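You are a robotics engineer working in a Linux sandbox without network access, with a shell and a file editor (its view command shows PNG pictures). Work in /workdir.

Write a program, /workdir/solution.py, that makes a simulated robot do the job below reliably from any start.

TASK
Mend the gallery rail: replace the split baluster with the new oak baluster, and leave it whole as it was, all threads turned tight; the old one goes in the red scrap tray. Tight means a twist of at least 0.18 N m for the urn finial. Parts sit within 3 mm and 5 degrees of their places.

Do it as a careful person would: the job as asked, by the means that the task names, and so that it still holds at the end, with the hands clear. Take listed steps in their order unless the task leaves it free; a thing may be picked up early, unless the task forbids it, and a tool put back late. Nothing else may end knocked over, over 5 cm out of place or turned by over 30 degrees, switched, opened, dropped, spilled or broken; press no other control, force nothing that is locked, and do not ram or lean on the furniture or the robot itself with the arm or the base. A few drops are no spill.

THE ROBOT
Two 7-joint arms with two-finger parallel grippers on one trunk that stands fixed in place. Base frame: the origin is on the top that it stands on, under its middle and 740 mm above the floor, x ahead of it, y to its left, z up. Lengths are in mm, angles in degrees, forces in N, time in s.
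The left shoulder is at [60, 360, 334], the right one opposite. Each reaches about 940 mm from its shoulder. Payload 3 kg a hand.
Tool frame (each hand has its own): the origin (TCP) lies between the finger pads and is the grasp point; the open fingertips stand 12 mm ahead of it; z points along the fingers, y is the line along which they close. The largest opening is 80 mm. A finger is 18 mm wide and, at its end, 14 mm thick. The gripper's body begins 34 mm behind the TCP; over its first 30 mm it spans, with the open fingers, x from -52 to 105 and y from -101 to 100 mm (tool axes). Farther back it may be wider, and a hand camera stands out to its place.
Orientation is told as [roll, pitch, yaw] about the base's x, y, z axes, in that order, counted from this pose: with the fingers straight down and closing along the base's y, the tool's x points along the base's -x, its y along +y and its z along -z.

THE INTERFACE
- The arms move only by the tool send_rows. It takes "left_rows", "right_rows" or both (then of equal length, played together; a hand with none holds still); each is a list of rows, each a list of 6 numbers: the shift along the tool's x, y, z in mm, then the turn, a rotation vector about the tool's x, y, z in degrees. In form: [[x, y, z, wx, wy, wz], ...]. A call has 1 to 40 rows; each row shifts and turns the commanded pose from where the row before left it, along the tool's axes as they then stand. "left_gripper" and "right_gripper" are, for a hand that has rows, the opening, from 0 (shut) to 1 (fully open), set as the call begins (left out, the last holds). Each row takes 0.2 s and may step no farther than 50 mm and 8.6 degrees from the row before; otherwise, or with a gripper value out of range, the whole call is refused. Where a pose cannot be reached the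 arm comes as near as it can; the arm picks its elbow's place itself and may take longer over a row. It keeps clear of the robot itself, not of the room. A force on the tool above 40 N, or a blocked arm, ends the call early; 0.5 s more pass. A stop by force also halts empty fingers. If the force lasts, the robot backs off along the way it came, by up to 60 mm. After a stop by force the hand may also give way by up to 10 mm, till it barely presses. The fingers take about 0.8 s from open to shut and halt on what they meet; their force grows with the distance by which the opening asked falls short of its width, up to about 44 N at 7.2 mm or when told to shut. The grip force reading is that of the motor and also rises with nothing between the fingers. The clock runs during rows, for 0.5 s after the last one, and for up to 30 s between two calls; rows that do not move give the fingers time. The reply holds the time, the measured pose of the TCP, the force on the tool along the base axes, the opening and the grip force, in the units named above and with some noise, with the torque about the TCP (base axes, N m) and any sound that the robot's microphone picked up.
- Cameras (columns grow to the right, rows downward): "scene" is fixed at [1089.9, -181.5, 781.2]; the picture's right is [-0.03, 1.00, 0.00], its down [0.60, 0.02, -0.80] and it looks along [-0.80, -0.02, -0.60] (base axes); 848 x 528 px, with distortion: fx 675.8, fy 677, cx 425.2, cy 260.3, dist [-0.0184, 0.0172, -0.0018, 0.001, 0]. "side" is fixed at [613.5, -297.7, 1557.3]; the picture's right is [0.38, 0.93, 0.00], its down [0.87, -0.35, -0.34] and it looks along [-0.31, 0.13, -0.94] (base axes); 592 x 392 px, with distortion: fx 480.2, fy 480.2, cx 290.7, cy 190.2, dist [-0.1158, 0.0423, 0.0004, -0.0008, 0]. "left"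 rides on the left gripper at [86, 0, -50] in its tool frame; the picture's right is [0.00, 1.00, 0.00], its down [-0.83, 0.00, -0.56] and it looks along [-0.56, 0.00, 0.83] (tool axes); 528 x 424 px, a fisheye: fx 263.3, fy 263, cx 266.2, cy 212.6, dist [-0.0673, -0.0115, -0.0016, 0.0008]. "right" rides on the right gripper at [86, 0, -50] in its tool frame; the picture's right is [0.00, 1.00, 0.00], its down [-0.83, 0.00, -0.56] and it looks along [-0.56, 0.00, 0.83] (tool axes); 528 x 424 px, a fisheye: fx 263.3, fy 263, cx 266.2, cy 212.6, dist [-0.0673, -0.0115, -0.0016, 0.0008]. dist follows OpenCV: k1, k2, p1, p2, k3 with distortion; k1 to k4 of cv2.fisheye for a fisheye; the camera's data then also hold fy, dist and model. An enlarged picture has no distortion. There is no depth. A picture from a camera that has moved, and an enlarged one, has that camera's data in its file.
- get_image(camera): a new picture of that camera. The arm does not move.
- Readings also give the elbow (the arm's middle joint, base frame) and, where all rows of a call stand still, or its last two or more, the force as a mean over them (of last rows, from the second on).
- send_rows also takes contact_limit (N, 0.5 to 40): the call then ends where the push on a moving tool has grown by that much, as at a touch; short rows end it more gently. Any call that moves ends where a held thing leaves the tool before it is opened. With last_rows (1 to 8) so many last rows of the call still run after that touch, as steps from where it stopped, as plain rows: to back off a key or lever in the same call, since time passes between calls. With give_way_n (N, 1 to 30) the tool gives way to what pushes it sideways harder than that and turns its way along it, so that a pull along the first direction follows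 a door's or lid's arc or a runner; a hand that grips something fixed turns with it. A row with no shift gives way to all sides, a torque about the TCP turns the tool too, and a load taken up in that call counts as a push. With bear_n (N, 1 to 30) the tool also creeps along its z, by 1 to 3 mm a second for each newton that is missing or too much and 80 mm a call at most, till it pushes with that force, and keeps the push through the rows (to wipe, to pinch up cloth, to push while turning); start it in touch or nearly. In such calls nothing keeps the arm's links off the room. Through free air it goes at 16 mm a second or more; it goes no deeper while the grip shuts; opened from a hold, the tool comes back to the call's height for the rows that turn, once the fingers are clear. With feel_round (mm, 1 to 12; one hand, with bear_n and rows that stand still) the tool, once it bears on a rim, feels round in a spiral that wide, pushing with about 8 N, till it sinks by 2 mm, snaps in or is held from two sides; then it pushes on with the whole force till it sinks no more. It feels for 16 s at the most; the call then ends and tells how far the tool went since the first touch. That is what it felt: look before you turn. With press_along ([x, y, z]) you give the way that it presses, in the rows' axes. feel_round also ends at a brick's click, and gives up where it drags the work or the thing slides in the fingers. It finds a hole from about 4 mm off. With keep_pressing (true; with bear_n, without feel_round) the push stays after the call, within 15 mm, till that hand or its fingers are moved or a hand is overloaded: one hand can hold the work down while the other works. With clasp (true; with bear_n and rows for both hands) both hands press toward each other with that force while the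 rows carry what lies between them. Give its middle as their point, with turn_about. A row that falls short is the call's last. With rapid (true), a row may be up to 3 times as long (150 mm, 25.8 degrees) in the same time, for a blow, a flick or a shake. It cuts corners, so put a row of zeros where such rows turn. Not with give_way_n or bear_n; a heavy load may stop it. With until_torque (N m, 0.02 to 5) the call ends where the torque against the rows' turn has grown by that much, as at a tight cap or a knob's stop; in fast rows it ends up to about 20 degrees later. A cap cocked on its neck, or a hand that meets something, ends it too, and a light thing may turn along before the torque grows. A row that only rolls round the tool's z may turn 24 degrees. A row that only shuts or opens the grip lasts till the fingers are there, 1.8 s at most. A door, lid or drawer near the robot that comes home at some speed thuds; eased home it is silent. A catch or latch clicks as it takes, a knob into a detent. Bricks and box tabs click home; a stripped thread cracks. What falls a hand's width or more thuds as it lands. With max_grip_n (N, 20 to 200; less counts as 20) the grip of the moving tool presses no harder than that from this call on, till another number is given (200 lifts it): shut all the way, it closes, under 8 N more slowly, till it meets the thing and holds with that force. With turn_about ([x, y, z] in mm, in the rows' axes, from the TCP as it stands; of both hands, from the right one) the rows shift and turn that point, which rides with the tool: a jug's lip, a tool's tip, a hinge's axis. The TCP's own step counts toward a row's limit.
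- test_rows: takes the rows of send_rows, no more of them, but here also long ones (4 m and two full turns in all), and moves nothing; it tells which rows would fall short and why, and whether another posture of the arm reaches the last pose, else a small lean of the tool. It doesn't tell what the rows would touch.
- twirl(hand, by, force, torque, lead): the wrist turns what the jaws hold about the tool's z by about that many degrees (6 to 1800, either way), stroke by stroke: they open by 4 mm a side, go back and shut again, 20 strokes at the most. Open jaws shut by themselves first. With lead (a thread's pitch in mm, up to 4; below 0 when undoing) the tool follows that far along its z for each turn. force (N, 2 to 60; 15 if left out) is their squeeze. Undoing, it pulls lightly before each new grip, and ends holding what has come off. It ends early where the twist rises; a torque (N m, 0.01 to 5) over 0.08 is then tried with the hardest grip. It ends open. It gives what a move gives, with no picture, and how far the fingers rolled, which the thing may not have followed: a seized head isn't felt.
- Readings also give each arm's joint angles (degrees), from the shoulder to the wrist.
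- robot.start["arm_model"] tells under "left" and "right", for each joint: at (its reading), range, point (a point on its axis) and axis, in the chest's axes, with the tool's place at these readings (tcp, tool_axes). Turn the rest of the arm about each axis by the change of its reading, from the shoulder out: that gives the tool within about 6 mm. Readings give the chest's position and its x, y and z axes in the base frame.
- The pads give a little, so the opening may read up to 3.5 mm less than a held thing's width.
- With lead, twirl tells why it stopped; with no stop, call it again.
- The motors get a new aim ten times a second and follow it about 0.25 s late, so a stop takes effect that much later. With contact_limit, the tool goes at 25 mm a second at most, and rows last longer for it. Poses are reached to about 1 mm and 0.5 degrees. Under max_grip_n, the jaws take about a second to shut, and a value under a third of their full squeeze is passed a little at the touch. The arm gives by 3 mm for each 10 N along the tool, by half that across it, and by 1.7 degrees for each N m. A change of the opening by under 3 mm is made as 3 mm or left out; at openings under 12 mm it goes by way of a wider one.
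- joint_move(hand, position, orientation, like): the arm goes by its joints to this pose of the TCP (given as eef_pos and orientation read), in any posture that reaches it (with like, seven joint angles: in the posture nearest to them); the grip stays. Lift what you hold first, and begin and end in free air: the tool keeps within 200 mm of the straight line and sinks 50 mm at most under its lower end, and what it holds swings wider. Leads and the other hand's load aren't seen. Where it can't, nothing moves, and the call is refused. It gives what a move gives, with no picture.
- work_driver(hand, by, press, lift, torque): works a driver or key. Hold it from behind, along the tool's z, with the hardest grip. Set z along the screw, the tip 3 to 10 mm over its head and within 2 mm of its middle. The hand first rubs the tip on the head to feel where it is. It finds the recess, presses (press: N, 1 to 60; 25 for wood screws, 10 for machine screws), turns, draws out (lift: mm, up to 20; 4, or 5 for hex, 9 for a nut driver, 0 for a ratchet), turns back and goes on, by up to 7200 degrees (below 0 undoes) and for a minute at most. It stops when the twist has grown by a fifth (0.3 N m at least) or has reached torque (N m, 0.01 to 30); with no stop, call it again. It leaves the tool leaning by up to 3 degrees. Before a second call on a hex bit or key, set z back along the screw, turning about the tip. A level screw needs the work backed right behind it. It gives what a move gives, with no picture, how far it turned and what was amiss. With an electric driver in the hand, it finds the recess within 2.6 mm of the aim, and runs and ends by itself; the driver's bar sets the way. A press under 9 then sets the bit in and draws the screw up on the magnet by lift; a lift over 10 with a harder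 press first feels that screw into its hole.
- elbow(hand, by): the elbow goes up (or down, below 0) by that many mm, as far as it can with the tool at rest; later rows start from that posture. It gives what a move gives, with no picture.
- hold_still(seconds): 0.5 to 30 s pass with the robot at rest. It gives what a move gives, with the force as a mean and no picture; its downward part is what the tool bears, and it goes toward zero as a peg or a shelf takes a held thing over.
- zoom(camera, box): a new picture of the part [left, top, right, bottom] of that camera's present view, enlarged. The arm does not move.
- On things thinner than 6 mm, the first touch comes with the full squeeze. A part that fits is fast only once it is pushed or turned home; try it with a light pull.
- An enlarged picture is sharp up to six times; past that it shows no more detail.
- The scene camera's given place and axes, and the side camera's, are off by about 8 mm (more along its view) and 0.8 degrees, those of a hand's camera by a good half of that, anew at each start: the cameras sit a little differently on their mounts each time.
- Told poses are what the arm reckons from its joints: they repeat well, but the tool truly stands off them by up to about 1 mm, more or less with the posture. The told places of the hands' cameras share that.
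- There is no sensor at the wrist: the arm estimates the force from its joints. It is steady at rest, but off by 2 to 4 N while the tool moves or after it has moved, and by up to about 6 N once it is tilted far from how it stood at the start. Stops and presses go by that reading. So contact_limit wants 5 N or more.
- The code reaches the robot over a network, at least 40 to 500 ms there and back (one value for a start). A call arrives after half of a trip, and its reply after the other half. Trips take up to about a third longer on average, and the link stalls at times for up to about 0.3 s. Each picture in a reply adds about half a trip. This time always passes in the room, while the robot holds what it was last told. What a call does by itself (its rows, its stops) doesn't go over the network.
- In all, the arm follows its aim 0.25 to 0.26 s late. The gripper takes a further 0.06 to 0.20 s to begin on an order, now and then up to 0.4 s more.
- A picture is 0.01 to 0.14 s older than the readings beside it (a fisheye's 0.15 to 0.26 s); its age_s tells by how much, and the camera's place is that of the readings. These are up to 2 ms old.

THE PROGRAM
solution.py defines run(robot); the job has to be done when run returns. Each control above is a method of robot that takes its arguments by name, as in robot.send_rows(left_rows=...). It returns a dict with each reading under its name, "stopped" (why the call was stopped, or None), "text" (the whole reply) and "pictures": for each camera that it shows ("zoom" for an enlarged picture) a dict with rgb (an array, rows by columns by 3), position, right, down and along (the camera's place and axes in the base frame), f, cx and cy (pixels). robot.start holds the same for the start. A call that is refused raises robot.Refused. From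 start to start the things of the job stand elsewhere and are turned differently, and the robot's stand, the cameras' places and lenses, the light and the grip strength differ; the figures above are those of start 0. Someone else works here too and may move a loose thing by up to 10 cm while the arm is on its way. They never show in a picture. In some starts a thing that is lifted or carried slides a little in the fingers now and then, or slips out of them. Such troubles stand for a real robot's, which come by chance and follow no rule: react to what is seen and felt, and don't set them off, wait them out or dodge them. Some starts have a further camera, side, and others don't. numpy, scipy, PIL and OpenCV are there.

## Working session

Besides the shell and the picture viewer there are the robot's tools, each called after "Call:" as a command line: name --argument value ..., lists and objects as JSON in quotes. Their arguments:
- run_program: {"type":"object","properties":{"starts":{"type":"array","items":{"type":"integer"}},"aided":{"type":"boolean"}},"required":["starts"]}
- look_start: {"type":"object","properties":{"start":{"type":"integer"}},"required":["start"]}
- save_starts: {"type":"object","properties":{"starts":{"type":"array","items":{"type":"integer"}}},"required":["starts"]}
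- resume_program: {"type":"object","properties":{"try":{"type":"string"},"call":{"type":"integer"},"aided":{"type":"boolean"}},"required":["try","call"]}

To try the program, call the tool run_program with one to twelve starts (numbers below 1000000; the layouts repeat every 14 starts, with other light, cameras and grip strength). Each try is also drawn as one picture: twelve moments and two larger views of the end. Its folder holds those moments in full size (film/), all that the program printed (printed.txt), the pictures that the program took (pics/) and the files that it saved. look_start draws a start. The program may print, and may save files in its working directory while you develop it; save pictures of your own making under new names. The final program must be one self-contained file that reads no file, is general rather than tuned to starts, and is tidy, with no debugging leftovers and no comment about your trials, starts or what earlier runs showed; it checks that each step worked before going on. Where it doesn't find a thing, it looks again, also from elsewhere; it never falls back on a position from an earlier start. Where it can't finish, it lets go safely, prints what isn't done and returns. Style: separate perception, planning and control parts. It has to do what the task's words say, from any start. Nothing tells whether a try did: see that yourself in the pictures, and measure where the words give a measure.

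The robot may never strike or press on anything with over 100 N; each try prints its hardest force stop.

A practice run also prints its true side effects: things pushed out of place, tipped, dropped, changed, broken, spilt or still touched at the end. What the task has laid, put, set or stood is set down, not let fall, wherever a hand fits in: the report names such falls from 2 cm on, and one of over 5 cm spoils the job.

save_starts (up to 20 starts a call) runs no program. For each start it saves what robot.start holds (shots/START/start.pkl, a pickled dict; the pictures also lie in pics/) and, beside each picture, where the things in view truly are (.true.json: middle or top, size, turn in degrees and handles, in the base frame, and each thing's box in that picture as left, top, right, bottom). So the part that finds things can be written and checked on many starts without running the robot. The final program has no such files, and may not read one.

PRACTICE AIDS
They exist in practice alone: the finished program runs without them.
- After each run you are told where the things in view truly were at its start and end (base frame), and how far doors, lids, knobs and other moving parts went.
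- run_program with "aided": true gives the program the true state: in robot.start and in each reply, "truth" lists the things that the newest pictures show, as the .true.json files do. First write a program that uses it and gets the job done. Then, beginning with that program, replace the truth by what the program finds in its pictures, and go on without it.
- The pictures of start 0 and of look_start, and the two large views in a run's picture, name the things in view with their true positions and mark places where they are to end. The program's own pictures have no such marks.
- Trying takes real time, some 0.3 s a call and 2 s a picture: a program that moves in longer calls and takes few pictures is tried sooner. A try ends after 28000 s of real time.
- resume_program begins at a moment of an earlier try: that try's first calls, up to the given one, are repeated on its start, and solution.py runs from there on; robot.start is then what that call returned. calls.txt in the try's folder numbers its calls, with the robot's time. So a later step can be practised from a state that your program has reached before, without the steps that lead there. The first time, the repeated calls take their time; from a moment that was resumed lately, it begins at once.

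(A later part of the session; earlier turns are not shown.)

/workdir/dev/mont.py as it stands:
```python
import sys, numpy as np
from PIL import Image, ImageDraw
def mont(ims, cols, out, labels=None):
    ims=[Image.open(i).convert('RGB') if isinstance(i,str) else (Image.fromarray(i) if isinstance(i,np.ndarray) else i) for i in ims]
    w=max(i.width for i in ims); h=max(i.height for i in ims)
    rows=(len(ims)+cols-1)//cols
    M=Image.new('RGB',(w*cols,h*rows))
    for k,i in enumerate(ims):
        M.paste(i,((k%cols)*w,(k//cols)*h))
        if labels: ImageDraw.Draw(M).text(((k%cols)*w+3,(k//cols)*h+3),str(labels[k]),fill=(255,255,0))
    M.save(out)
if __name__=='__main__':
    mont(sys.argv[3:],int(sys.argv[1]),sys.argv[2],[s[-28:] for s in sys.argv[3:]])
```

View /workdir/dev/view/a.png

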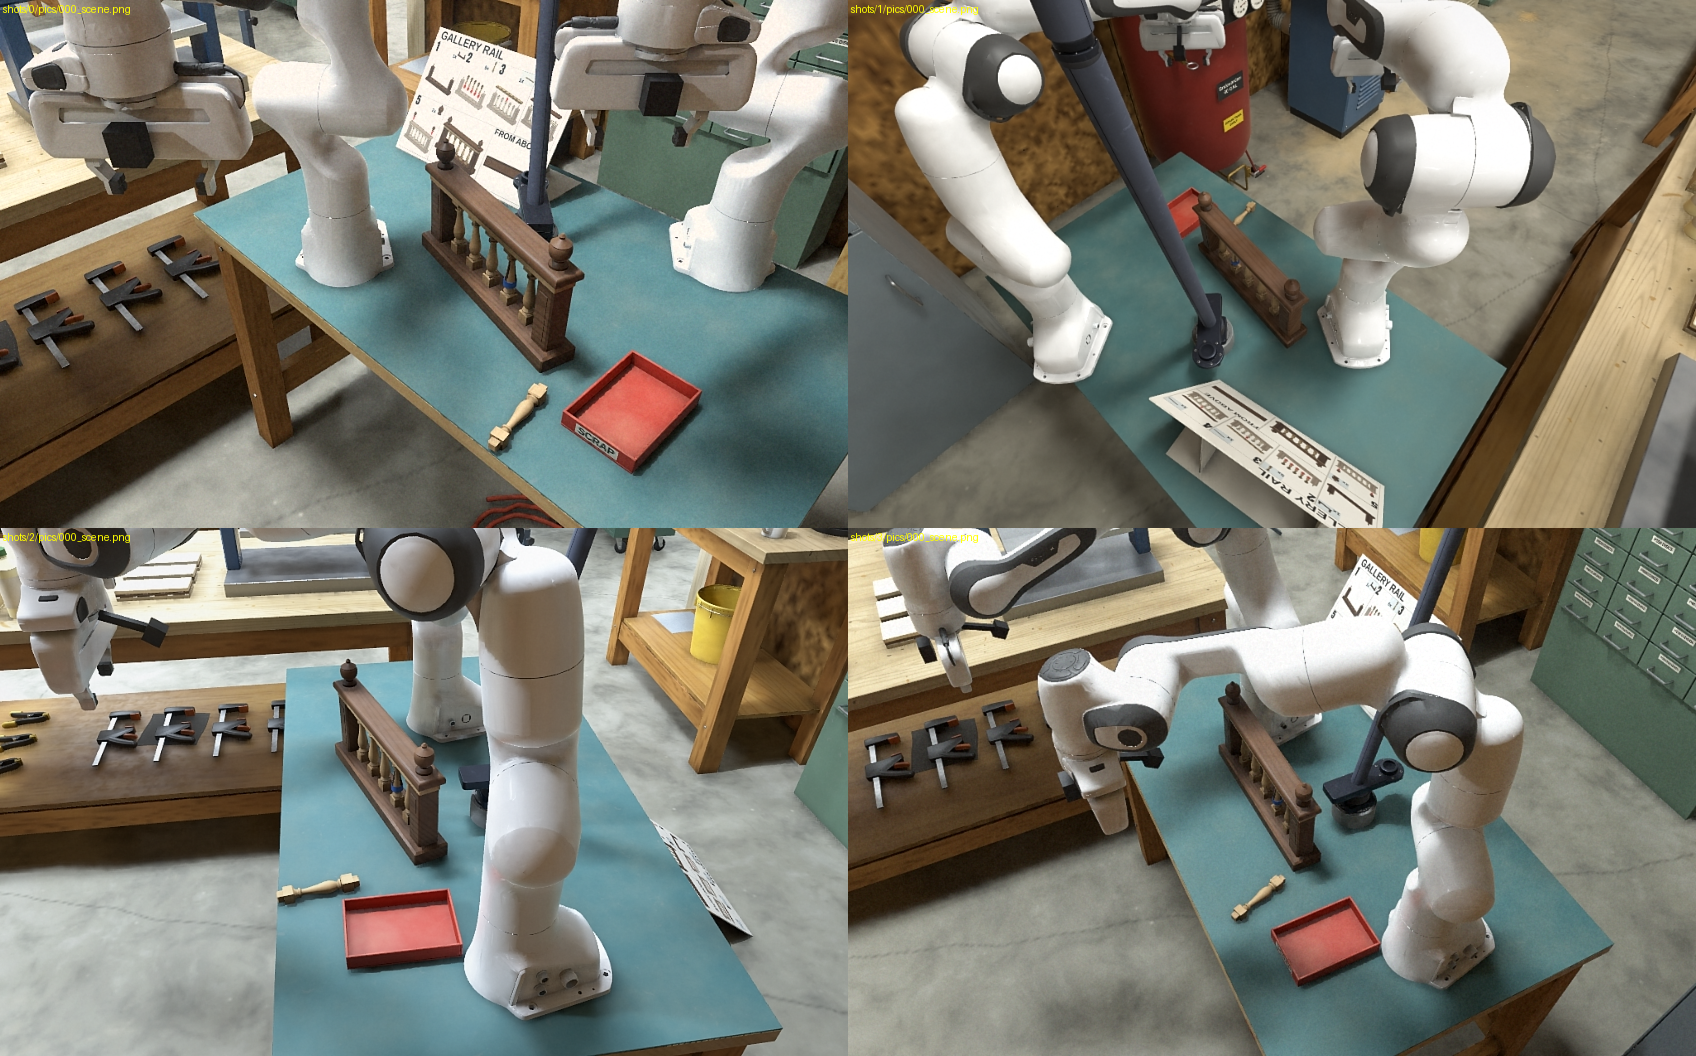

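View /workdir/dev/view/b.png

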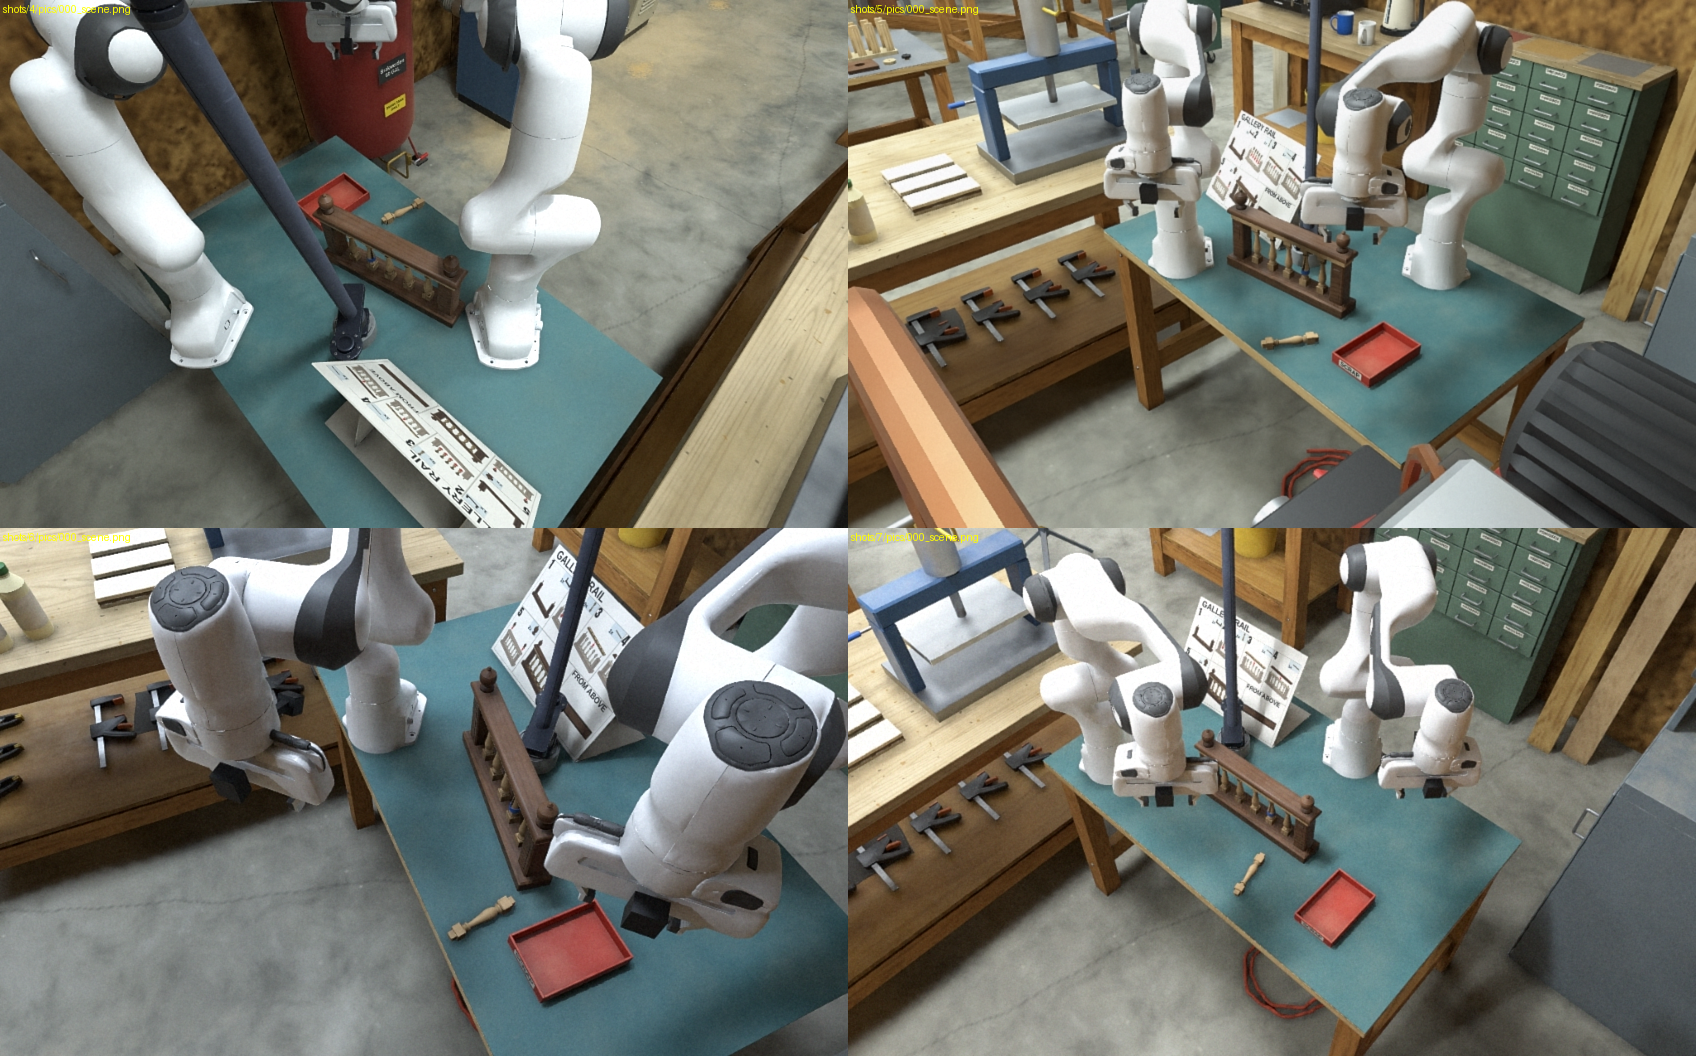

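View /workdir/dev/view/c.png

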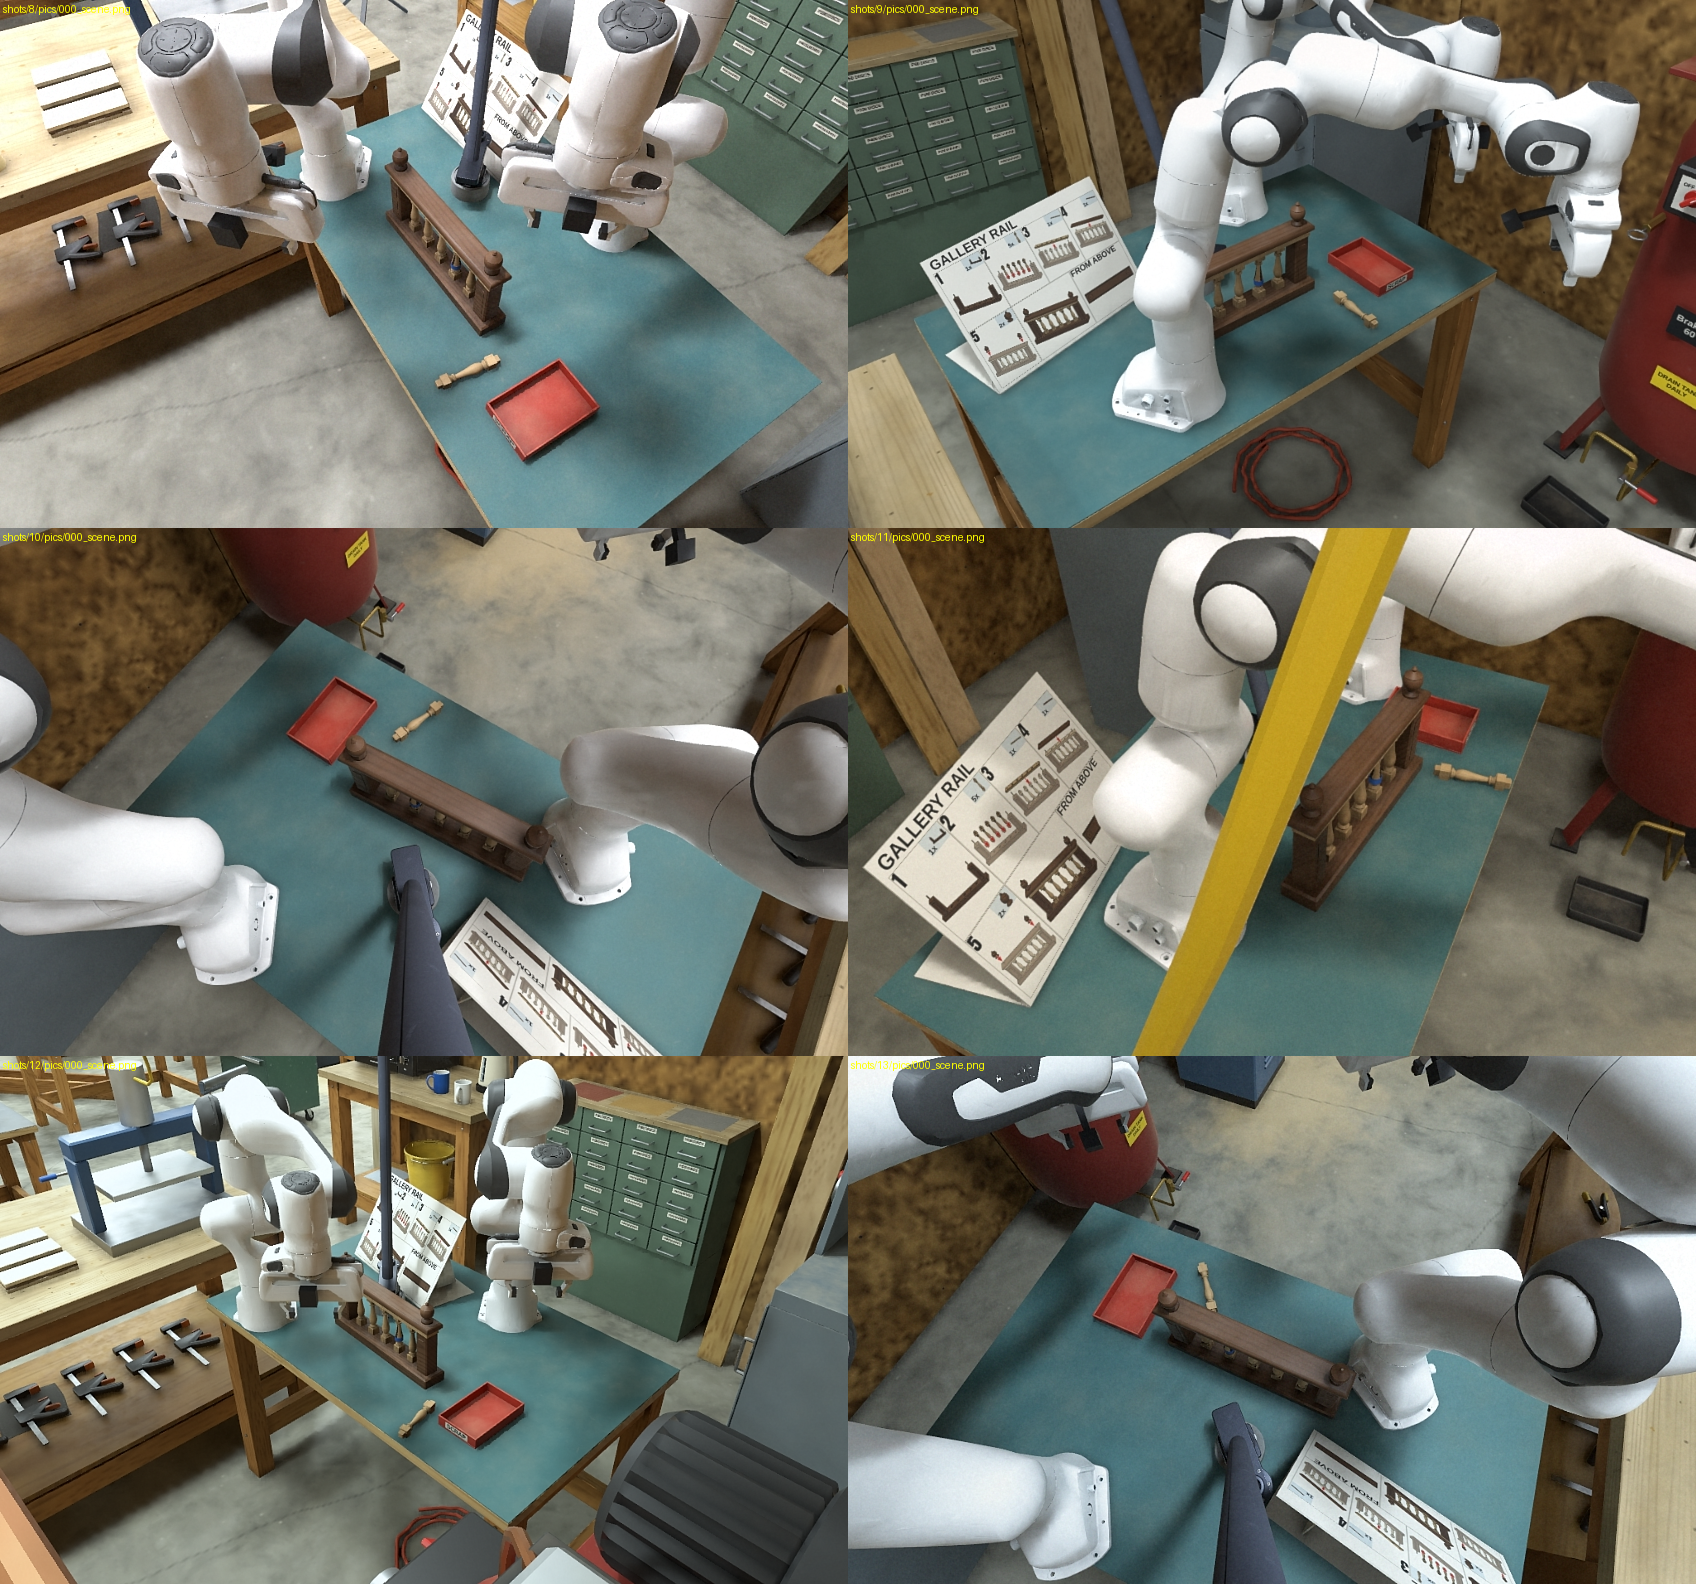

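```bash
cd /workdir; cat > solution.py <<'E'
import numpy as np, os, sys, time
def run(robot):
    print(os.getcwd(), os.listdir('.'), sys.version)
    print([m for m in dir(robot) if not m.startswith('_')])
    for box in ([60,170,300,400],[100,230,200,330],[170,180,290,290],[110,290,230,390],[350,190,480,340],[380,250,440,310],[470,270,550,340], [420,195,480,245]):
        r=robot.zoom(camera='scene',box=box)
        p=r['pictures']['zoom']
        print({k:(v.shape if k=='rgb' else v) for k,v in p.items()})
    print(r['text'])
    print(r.get('truth'))
E
```

```text
(no output)
```

Call:
run_program --starts '[9]' --aided true

```text
start 9: the program ran to its end; ended at 1 s after 8 calls; force stops 0; side effects: none; picture: runs/002_start9/film.png
truly, at the start (base frame, mm): gallery base rail middle [121.0, -100.0, 95.0], turned 45.0 degrees; oak baluster middle [42.0, -179.0, 90.0], turned 45.0 degrees; oak baluster middle [81.0, -139.0, 90.0], turned 45.0 degrees; oak baluster middle [121.0, -100.0, 90.0], turned 45.0 degrees; oak baluster middle [383.0, -63.0, 11.0], turned 42.0 degrees; oak baluster middle [200.0, -21.0, 90.0], turned 45.0 degrees; mortised sub rail middle [121.0, -100.0, 157.0], turned 45.0 degrees; molded top rail middle [121.0, -100.0, 173.0], turned 45.0 degrees; urn finial middle [2.0, -219.0, 209.0], turned 45.0 degrees; urn finial middle [240.0, 19.0, 209.0], turned 45.0 degrees; split baluster middle [161.0, -60.0, 90.0], turned 45.0 degrees; red scrap tray top [417.0, 106.0, 4.0], turned 45.0 degrees; red scrap tray middle [417.0, 106.0, 15.0], turned 45.0 degrees
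truly, at the end (base frame, mm): gallery base rail middle [121.0, -100.0, 95.0], turned 45.0 degrees; oak baluster middle [42.0, -179.0, 90.0], turned 45.0 degrees; oak baluster middle [81.0, -139.0, 90.0], turned 45.0 degrees; oak baluster middle [121.0, -100.0, 90.0], turned 45.0 degrees; oak baluster middle [383.0, -63.0, 11.0], turned 42.0 degrees; oak baluster middle [200.0, -21.0, 90.0], turned 45.0 degrees; mortised sub rail middle [121.0, -100.0, 157.0], turned 45.0 degrees; molded top rail middle [121.0, -100.0, 173.0], turned 45.0 degrees; urn finial middle [2.0, -219.0, 209.0], turned 45.0 degrees; urn finial middle [240.0, 19.0, 209.0], turned 45.0 degrees; split baluster middle [161.0, -60.0, 90.0], turned 45.0 degrees; red scrap tray top [417.0, 106.0, 4.0], turned 45.0 degrees; red scrap tray middle [417.0, 106.0, 15.0], turned 45.0 degrees
53, -0.5794, -0.8132]), 'along': array([-0.0772,  0.8095, -0.582 ]), 'f': 6136.5, 'cx': 557.6, 'cy': 90.2, 'age_s': 0.028, 'rgb': (527, 848, 3)}
{'position': array([  332.4, -1328.4,  1056.1]), 'right': array([0.9955, 0.095 , 0.    ]), 'down': array([ 0.0553, -0.5794, -0.8132]), 'along': array([-0.0772,  0.8095, -0.582 ]), 'f': 5256.7, 'cx': -215.2, 'cy': -73.1, 'age_s': 0.037, 'rgb': (527, 848, 3)}
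{'position': array([  332.4, -1328.4,  1056.1]), 'right': array([0.9955, 0.095 , 0.    ]), 'down': array([ 0.0553, -0.5794, -0.8132]), 'along': array([-0.0772,  0.8095, -0.582 ]), 'f': 7370.0, 'cx': 162.3, 'cy': 687.7, 'age_s': 0.047, 'rgb': (527, 848, 3)}
10.56 times; it has an f, cx and cy of its own
[{'name': 'gallery base rail', 'centre': [121.0, -100.0, 95.0], 'size': [400.0, 68.0, 189.0], 'yaw': 45.0, 'tilt': 0, 'foot_top_z': [0.0, 189.0]}, {'name': 'oak baluster', 'centre': [42.0, -179.0, 90.0], 'size': [22.0, 22.0, 142.0], 'yaw': 45.0, 'tilt': 0, 'foot_top_z': [19.0, 161.0]}, {'name': 'oak baluster', 'centre': [81.0, -139.0, 90.0], 'size': [22.0, 22.0, 142.0], 'yaw': 45.0, 'tilt': 0, 'foot_top_z': [19.0, 161.0]}, {'name': 'oak baluster', 'centre': [121.0, -100.0, 90.0], 'size': [22.0, 22.0, 142.0], 'yaw': 45.0, 'tilt': 0, 'foot_top_z': [19.0, 161.0]}, {'name': 'oak baluster', 'centre': [383.0, -63.0, 11.0], 'size': [22.0, 22.0, 142.0], 'yaw': 42.0, 'tilt': 90, 'foot_top_z': [0.0, 22.0]}, {'name': 'oak baluster', 'centre': [200.0, -21.0, 90.0], 'size': [22.0, 22.0, 142.0], 'yaw': 45.0, 'tilt': 0, 'foot_top_z': [19.0, 161.0]}, {'name': 'mortised sub rail', 'centre': [121.0, -100.0, 157.0], 'size': [380.0, 40.0, 14.0], 'yaw': 45.0, 'tilt': 0, 'foot_top_z': [150.0, 164.0]}, {'name': 'molded top rail', 'centre': [121.0, -100.0, 173.0], 'size': [394.0, 51.0, 18.0], 'yaw': 45.0, 'tilt': 0, 'foot_top_z': [164.0, 182.0]}, {'name': 'urn finial', 'centre': [2.0, -219.0, 209.0], 'size': [34.0, 34.0, 55.0], 'yaw': 45.0, 'tilt': 0, 'foot_top_z': [182.0, 237.0]}, {'name': 'urn finial', 'centre': [240.0, 19.0, 209.0], 'size': [34.0, 34.0, 55.0], 'yaw': 45.0, 'tilt': 0, 'foot_top_z': [182.0, 237.0]}, {'name': 'split baluster', 'centre': [161.0, -60.0, 90.0], 'size': [22.0, 22.0,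 142.0], 'yaw': 45.0, 'tilt': 0, 'foot_top_z': [19.0, 161.0]}, {'name': 'red scrap tray', 'top': [417.0, 106.0, 4.0], 'size': [110.0, 170.0], 'yaw': 45.0}, {'name': 'red scrap tray', 'centre': [417.0, 106.0, 15.0], 'size': [120.0, 180.0, 30.0], 'yaw': 45.0, 'tilt': 0, 'foot_top_z': [0.0, 30.0]}]
```

```bash
cd /workdir; ls -R runs | head -60; head -c 1500 runs/002_start9/printed.txt; cat runs/002_start9/calls.txt; python3 dev/mont.py 2 dev/view/a.png $(ls runs/002_start9/pics/*zoom*.png | head -4);  python3 dev/mont.py 2 dev/view/b.png $(ls runs/002_start9/pics/*zoom*.png | tail -4)
```

```text
runs:
002_start9

runs/002_start9:
calls.txt
film
film.png
pics
printed.txt
solution.py

runs/002_start9/film:
00_0s.png
01_0s.png
02_0s.png
03_0s.png
04_0s.png
05_0s.png
06_1s.png
07_1s.png
08_1s.png
09_1s.png
10_1s.png
11_1s.png

runs/002_start9/pics:
000_left.json
000_left.png
000_right.json
000_right.png
000_scene.json
000_scene.png
000_side.json
000_side.png
001_zoom.json
001_zoom.png
002_zoom.json
002_zoom.png
003_zoom.json
003_zoom.png
004_zoom.json
004_zoom.png
005_zoom.json
005_zoom.png
006_zoom.json
006_zoom.png
007_zoom.json
007_zoom.png
008_zoom.json
008_zoom.png
/workdir/runs/002_start9 ['.link', 'solution.py', 'printed.txt', 'pics'] 3.13.15 (main, Aug  5 2026, 12:25:43) [GCC 15.3.0]
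['Refused', 'start']
{'position': array([  332.4, -1328.4,  1056.1]), 'right': array([0.9955, 0.095 , 0.    ]), 'down': array([ 0.0553, -0.5794, -0.8132]), 'along': array([-0.0772,  0.8095, -0.582 ]), 'f': 1592.5, 'cx': 986.3, 'cy': 205.6, 'age_s': 0.027, 'rgb': (527, 848, 3)}
{'position': array([  332.4, -1328.4,  1056.1]), 'right': array([0.9955, 0.095 , 0.    ]), 'down': array([ 0.0553, -0.5794, -0.8132]), 'along': array([-0.0772,  0.8095, -0.582 ]), 'f': 3663.7, 'cx': 1874.7, 'cy': 158.3, 'age_s': 0.046, 'rgb': (527, 848, 3)}
{'position': array([  332.4, -1328.4,  1056.1]), 'right': array([0.9955, 0.095 , 0.    ]), 'down': array([ 0.0553, -0.5794, -0.8132]), 'along': array([-0.0772,  0.8095, -0.582 ]), 'f': 3338.4, 'cx': 1359.9, 'cy': 383.6, 'age_s': 0.033, 'rgb': (527, 848, 3)}
{'position': array([  332.4, -1328.4,  1056.1]), 'right': array([0.9955, 0.095 , 0.    ]), 'down': array([ 0.0553, -0.5794, -0.8132]), 'along': array([-0.0772,  0.8095, -0.582 ]), 'f': 3654.6, 'cx': 1766.0, 'cy': -156.3, 'age_s': 0.032, 'rgb': (527, 848, 3)}
{'position': array([  332.4, -1328.4,  1056.1]), 'right': array([0.9955, 0.095 , 0.    ]), 'down': array([ 0.0553, -0.5794, -0.8132]), 'along': array([-0.0772,  0.8095, -0.582 ]), 'f': 2453.9, 'cx': 459.9, 'cy': 246.7, 'age_s': 0.032, 'rgb': (527, 848, 3)}
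{'position': array([  332.4, -1328.4,  1056.1]), 'right': array([01 0.1 s zoom
2 0.2 s zoom
3 0.3 s zoom
4 0.4 s zoom
5 0.5 s zoom
6 0.7 s zoom
7 0.8 s zoom
8 0.9 s zoom
```

View /workdir/dev/view/a.png

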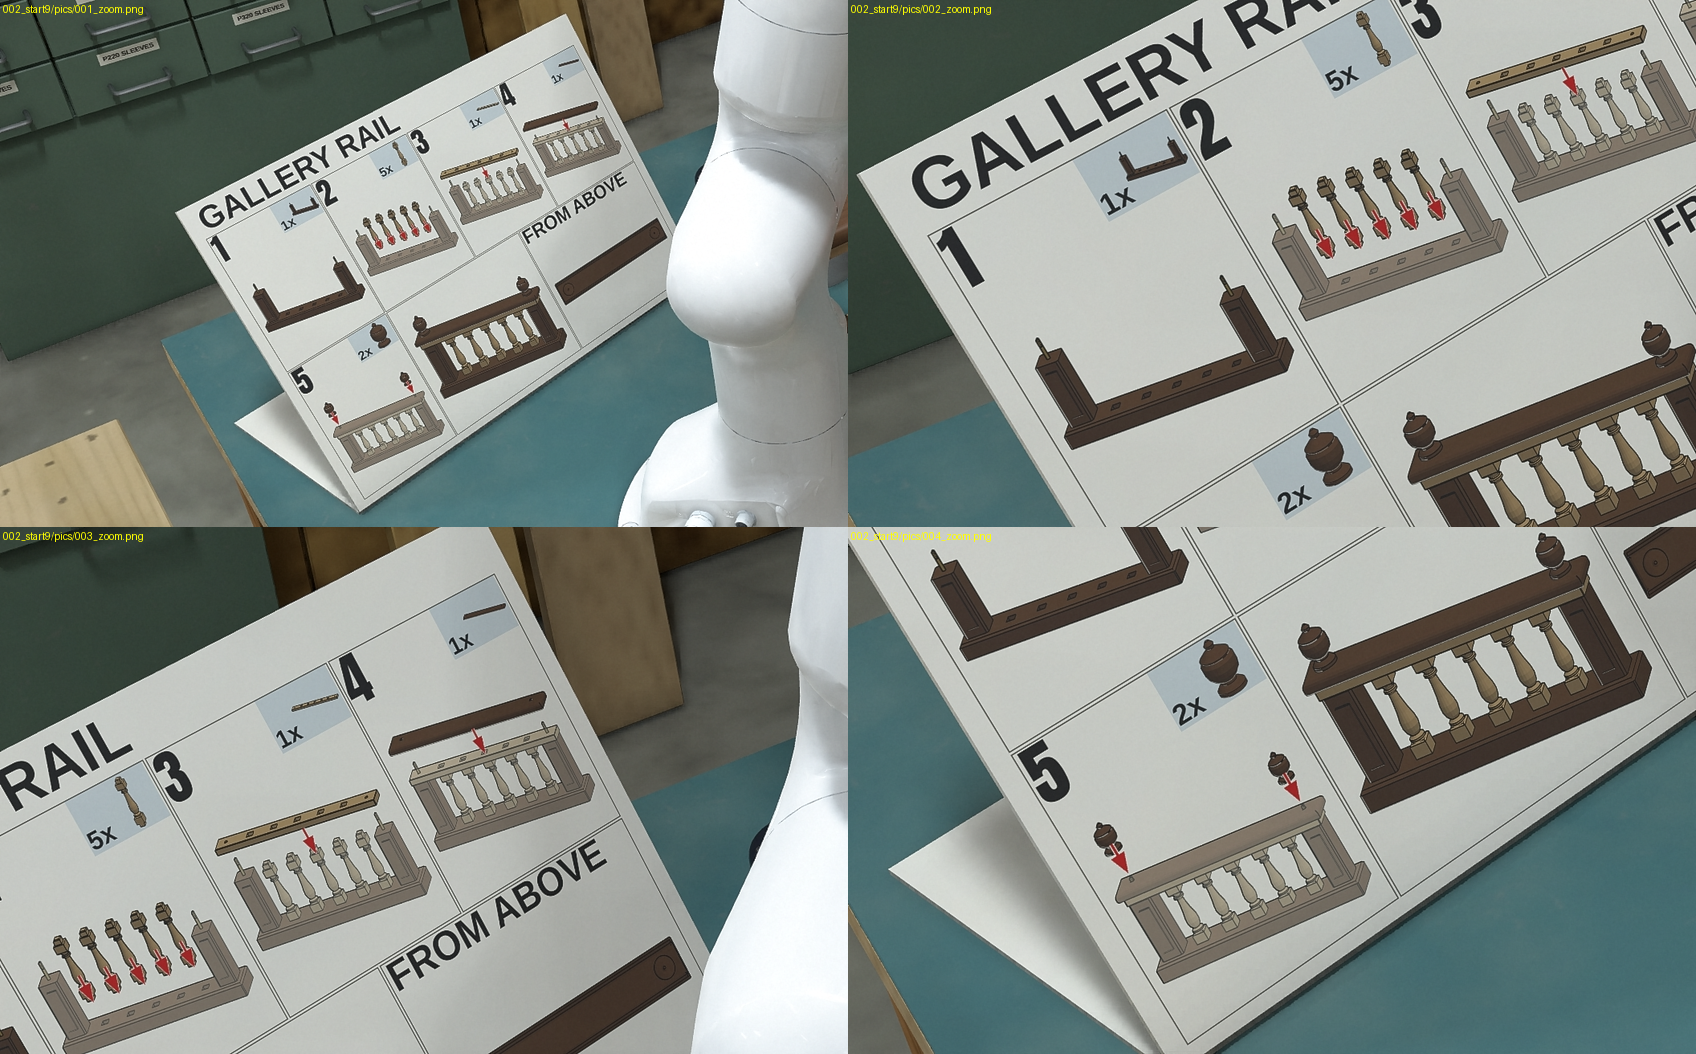

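View /workdir/dev/view/b.png

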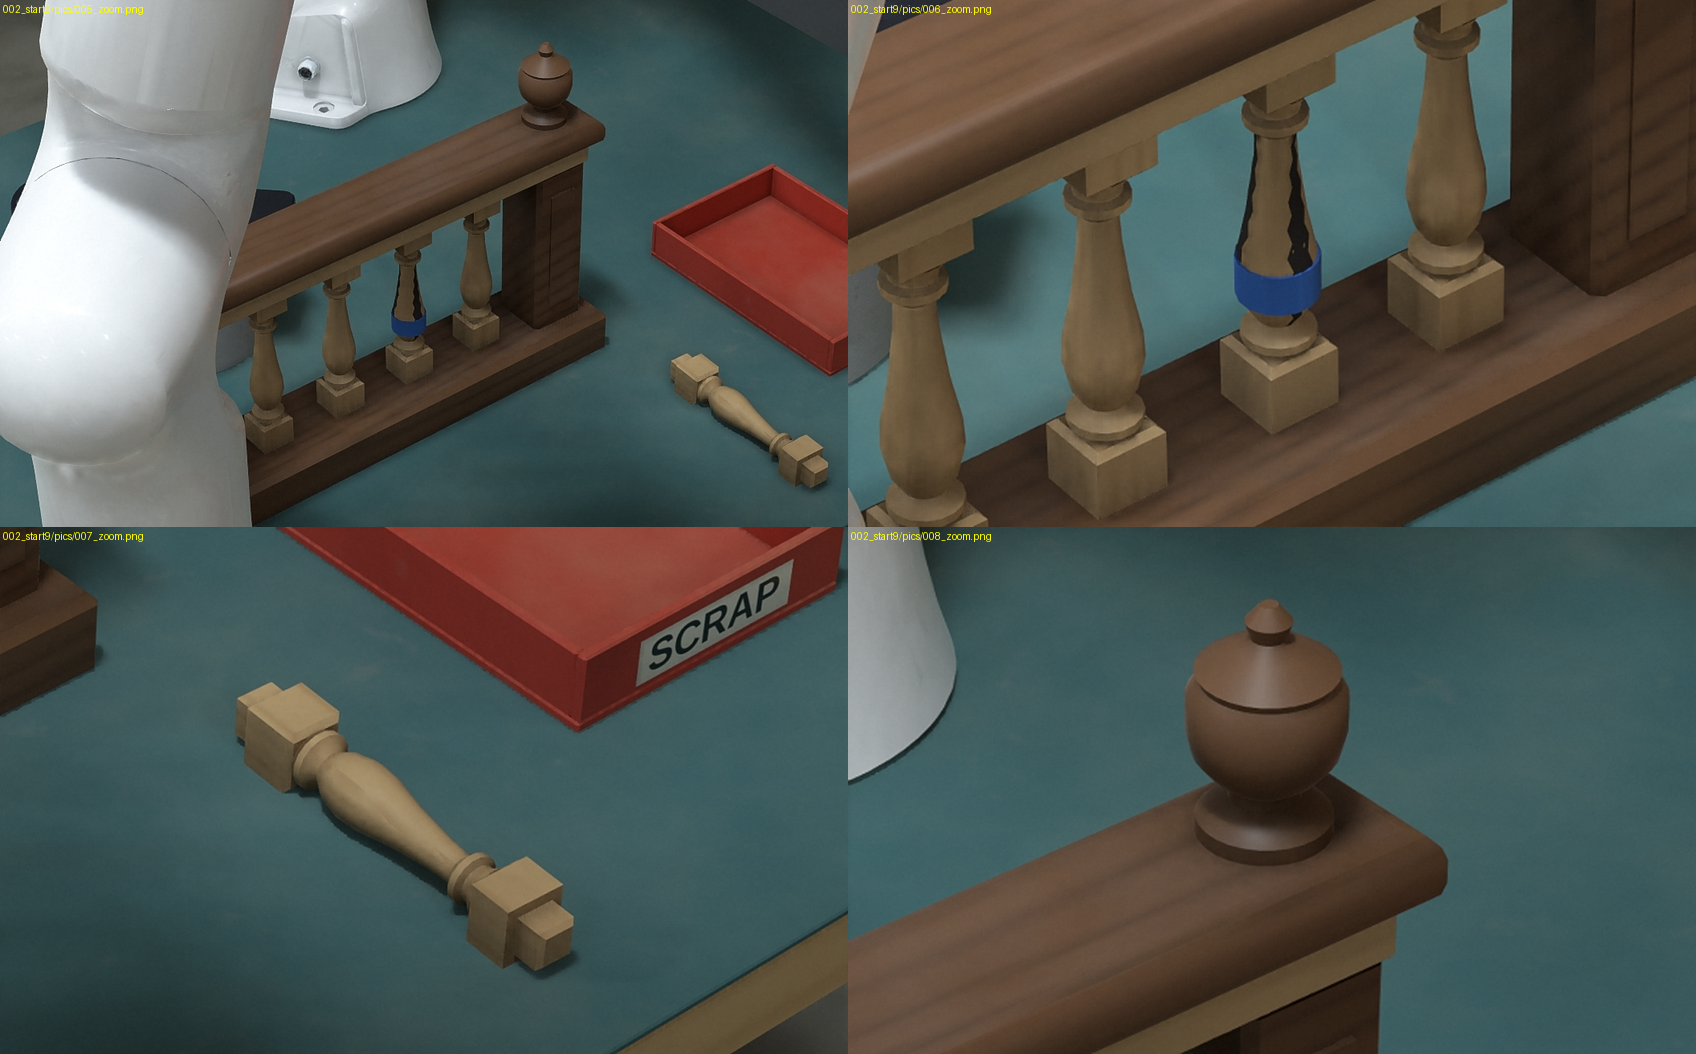

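```bash
cd /workdir; cat > dev/cam.py <<'E'
import numpy as np, cv2, json, pickle
from PIL import Image
def load_pic(path):
    d=json.load(open(path.replace('.png','.json')))
    d={k:(np.array(v) if isinstance(v,list) else v) for k,v in d.items()}
    d['rgb']=np.array(Image.open(path).convert('RGB'))
    return d
def proj(p,P):
    P=np.asarray(P,float)
    R=np.array([p['right'],p['down'],p['along']])
    c=(P-p['position'])@R.T
    x,y,z=c[...,0],c[...,1],c[...,2]
    m=p.get('model'); fy=p.get('fy',p['f'])
    if m=='fisheye':
        r=np.hypot(x,y); th=np.arctan2(r,z); k=p['dist']; t2=th*th
        td=th*(1+t2*(k[0]+t2*(k[1]+t2*(k[2]+t2*k[3]))))
        s=td/np.maximum(r,1e-9); u,v=x*s,y*s; ok=th<1.35
    else:
        ok=z>1; z=np.maximum(z,1); u,v=x/z,y/z
        if m=='radial':
            k1,k2,p1,p2,k3=p['dist']; r2=u*u+v*v; ok&=r2<2; f=1+r2*(k1+r2*(k2+r2*k3))
            u,v=u*f+2*p1*u*v+p2*(r2+2*u*u), v*f+p1*(r2+2*v*v)+2*p2*u*v
    return np.stack([u*p['f']+p['cx'],v*fy+p['cy']],-1),ok
def ortho(p,z=0,x0=-600,x1=900,y0=-750,y1=750,s=3):
    xs=np.arange(x1,x0,-s); ys=np.arange(y1,y0,-s)
    X,Y=np.meshgrid(xs,ys,indexing='ij')
    uv,ok=proj(p,np.stack([X,Y,np.full(X.shape,z)],-1))
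    uv[~ok]=-100
    return cv2.remap(p['rgb'],uv[...,0].astype('f4'),uv[...,1].astype('f4'),cv2.INTER_LINEAR)
E
cat > dev/o1.py <<'E'
from cam import *; from mont import mont
ims=[]
for s in range(14):
    d=pickle.load(open(f'/workdir/shots/{s}/start.pkl','rb'))
    p=d['pictures']['side']; print(s,p['position'],p['rgb'].shape,p['f'], d['left_joint angles'], d['right_joint angles'])
    o=ortho(p,s=4).copy()
    for g in range(-600,901,200):
        for h in range(-600,601,200):
            cv2.circle(o,(int((750-h)/4),int((900-g)/4)),2 if (g or h) else 4,(255,255,0),-1)
    ims.append(o)
mont(ims,5,'view/a.png',list(range(14)))
E
cd dev; python3 o1.py
```

```text
0 [ 613.5 -297.7 1557.3] (392, 592, 3) 480.2 [33.0, -15.8, 8.6, 118.4, 2.4, 77.2, 40.7] [-11.2, -20.9, -2.3, 125.9, -0.9, 75.0, -13.2]
1 [ 432.3 -185.6 1163.1] (392, 592, 3) 351.4 [29.0, 8.3, 3.1, 96.0, -0.5, 75.7, 32.2] [-1.3, -40.6, -3.6, 140.5, -2.4, 80.1, -3.6]
2 [-591.5 -241.6 1303.5] (392, 592, 3) 218.3 [16.0, 6.8, 7.8, 98.8, -1.0, 74.4, 24.0] [0.0, 13.5, 0.0, 92.2, 0.0, 74.2, 0.0]
3 [768.9 779.1 553.7] (392, 592, 3) 455.5 [24.9, 0.8, 6.0, 110.3, -0.1, 69.0, 31.0] [0.3, 13.6, -0.4, 92.2, 0.1, 74.2, -0.1]
4 [  226.7 -1299.3   386. ] (392, 592, 3) 411.3 [32.6, 5.9, 5.1, 100.9, -0.6, 73.2, 37.8] [-0.4, 13.6, 0.5, 92.2, -0.1, 74.2, 0.0]
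5 [1168.3 -308.5  407.1] (392, 592, 3) 480.2 [22.1, -3.7, 7.3, 112.1, 0.5, 71.6, 29.2] [1.1, -34.9, 4.7, 144.1, 2.7, 71.0, 4.2]
6 [ 561.3 -287.1 1511. ] (392, 592, 3) 480.2 [12.3, -10.2, 7.3, 115.4, 1.3, 74.7, 19.1] [5.5, -13.3, 4.6, 121.7, 1.1, 71.5, 9.7]
7 [ 657.2   32.9 1170.9] (392, 592, 3) 329.8 [-1.5, -16.2, -2.4, 119.8, -0.7, 76.4, -3.6] [20.0, -3.7, 4.7, 103.0, 0.3, 80.8, 24.7]
8 [ 457.1 -201.7 1232.4] (392, 592, 3) 480.2 [7.3, -19.7, 11.3, 120.8, 3.9, 78.5, 17.2] [11.0, -0.7, 5.0, 102.6, 0.1, 78.1, 16.0]
9 [-548.5 -320.5  839.5] (392, 592, 3) 305.9 [31.6, 12.9, 5.8, 96.1, -1.4, 71.1, 37.7] [-0.5, 13.7, 0.5, 92.1, 0.0, 74.3, 0.0]
10 [-734.4  185.8 1114.8] (392, 592, 3) 480.2 [-3.3, 4.9, 48.6, 97.5, -3.7, 79.3, 45.7] [-9.2, -39.0, -2.0, 146.6, -1.3, 72.5, -10.4]
11 [-1068.     92.6  1386.5] (392, 592, 3) 480.2 [15.3, -7.0, 9.3, 108.2, 1.1, 78.7, 24.0] [-0.6, 13.6, 0.7, 92.2, -0.2, 74.2, 0.1]
12 [ 589.9  -10.5 1190.9] (392, 592, 3) 363.8 [1.8, -4.9, 1.5, 109.4, 0.1, 75.5, 3.3] [20.4, 5.1, 4.6, 105.1, -0.4, 69.9, 25.1]
13 [ 515.6 -229.5 1175.1] (392, 592, 3) 480.2 [28.0, 2.2, 6.2, 110.0, -0.2, 67.9, 34.2] [-6.5, -41.6, -3.6, 138.4, -2.4, 83.2, -8.9]
```

View /workdir/dev/view/a.png

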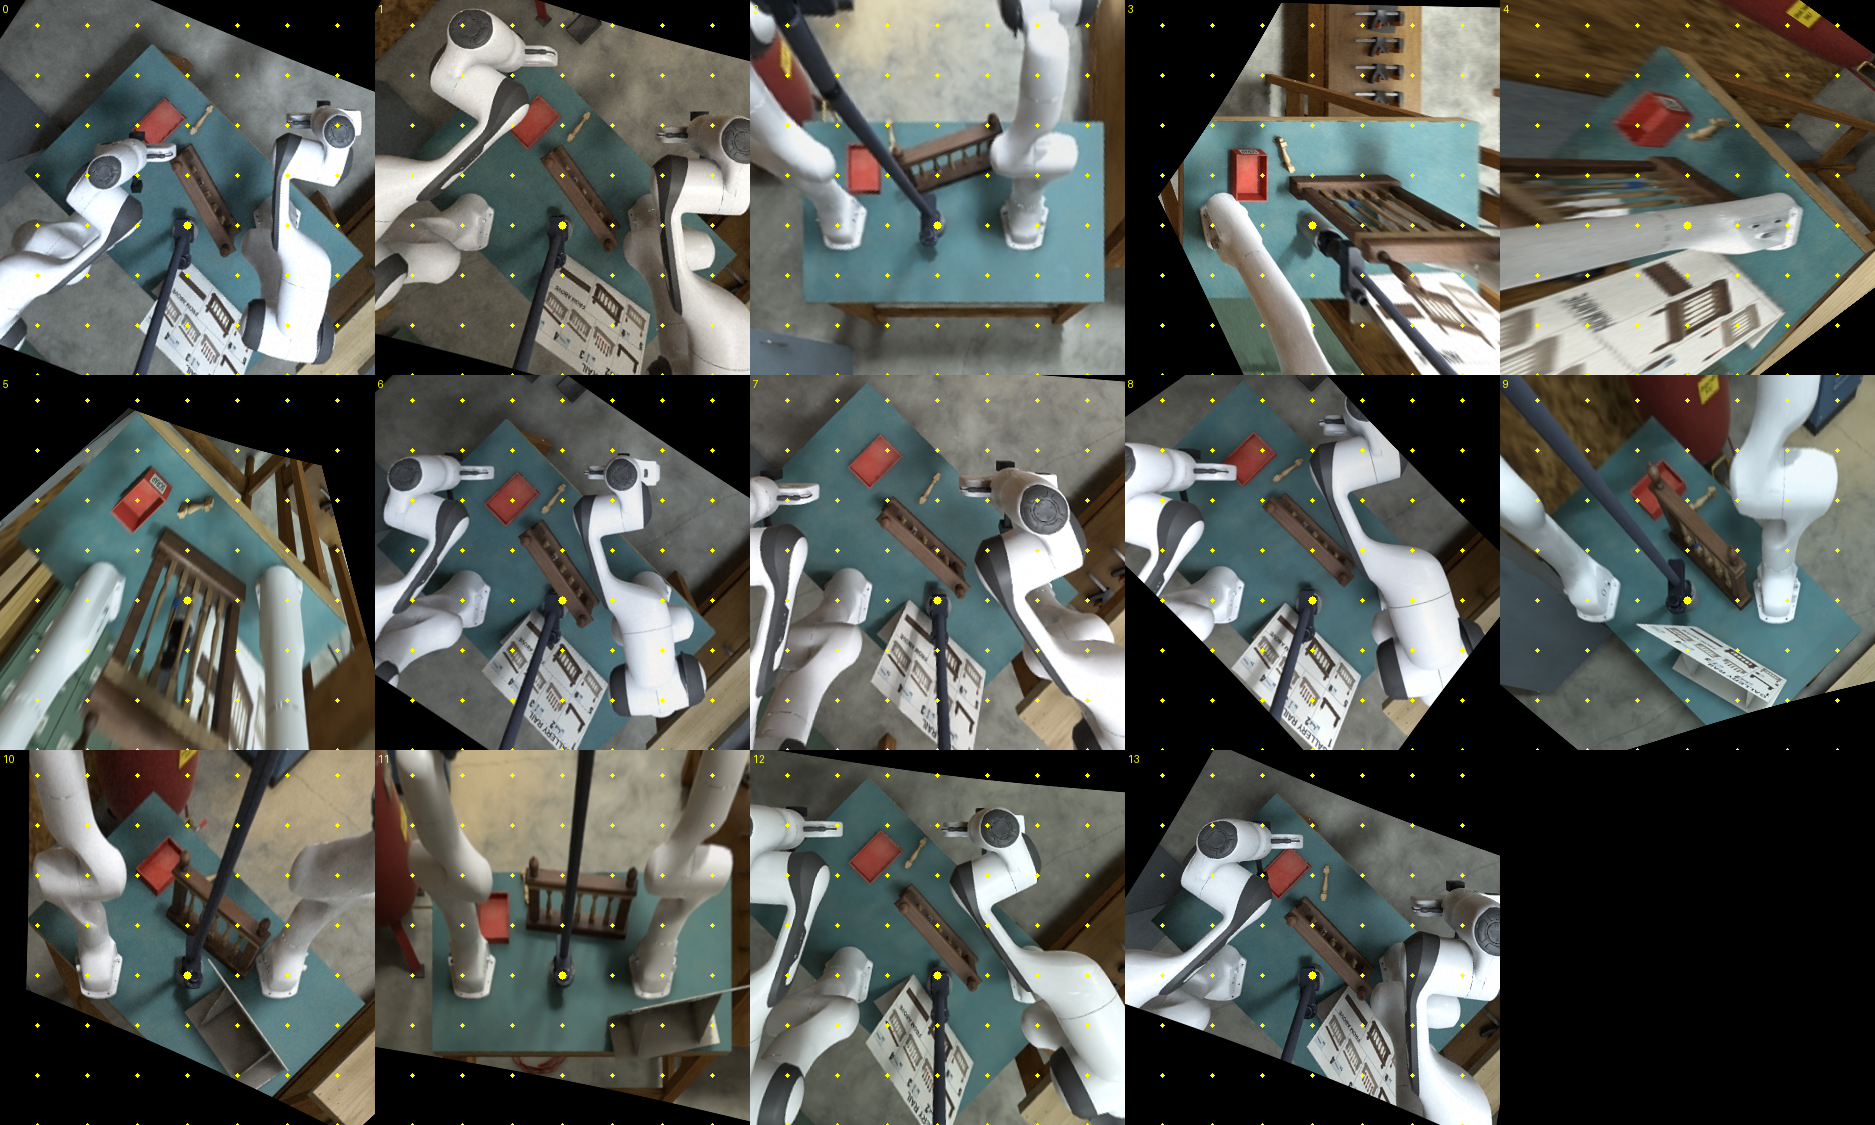

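```bash
cd /workdir/dev; cat > o2.py <<'E'
from cam import *; from mont import mont
ims=[]
for s,c in [(4,'side'),(3,'side'),(5,'side'),(9,'side'),(11,'side'),(2,'side')]:
    d=pickle.load(open(f'/workdir/shots/{s}/start.pkl','rb'))
    p=d['pictures'][c]; o=p['rgb'].copy()
    for z in range(0,1300,100):
        for x in (0,-100):
            uv,ok=proj(p,[x,0,z])
            if ok: cv2.circle(o,tuple(int(a) for a in uv),2,(255,255,0) if x==0 else (255,0,255),-1)
    ims.append(o)
mont(ims,3,'view/a.png',[4,3,5,9,11,2])
E
python3 o2.py
```

```text
(no output)
```

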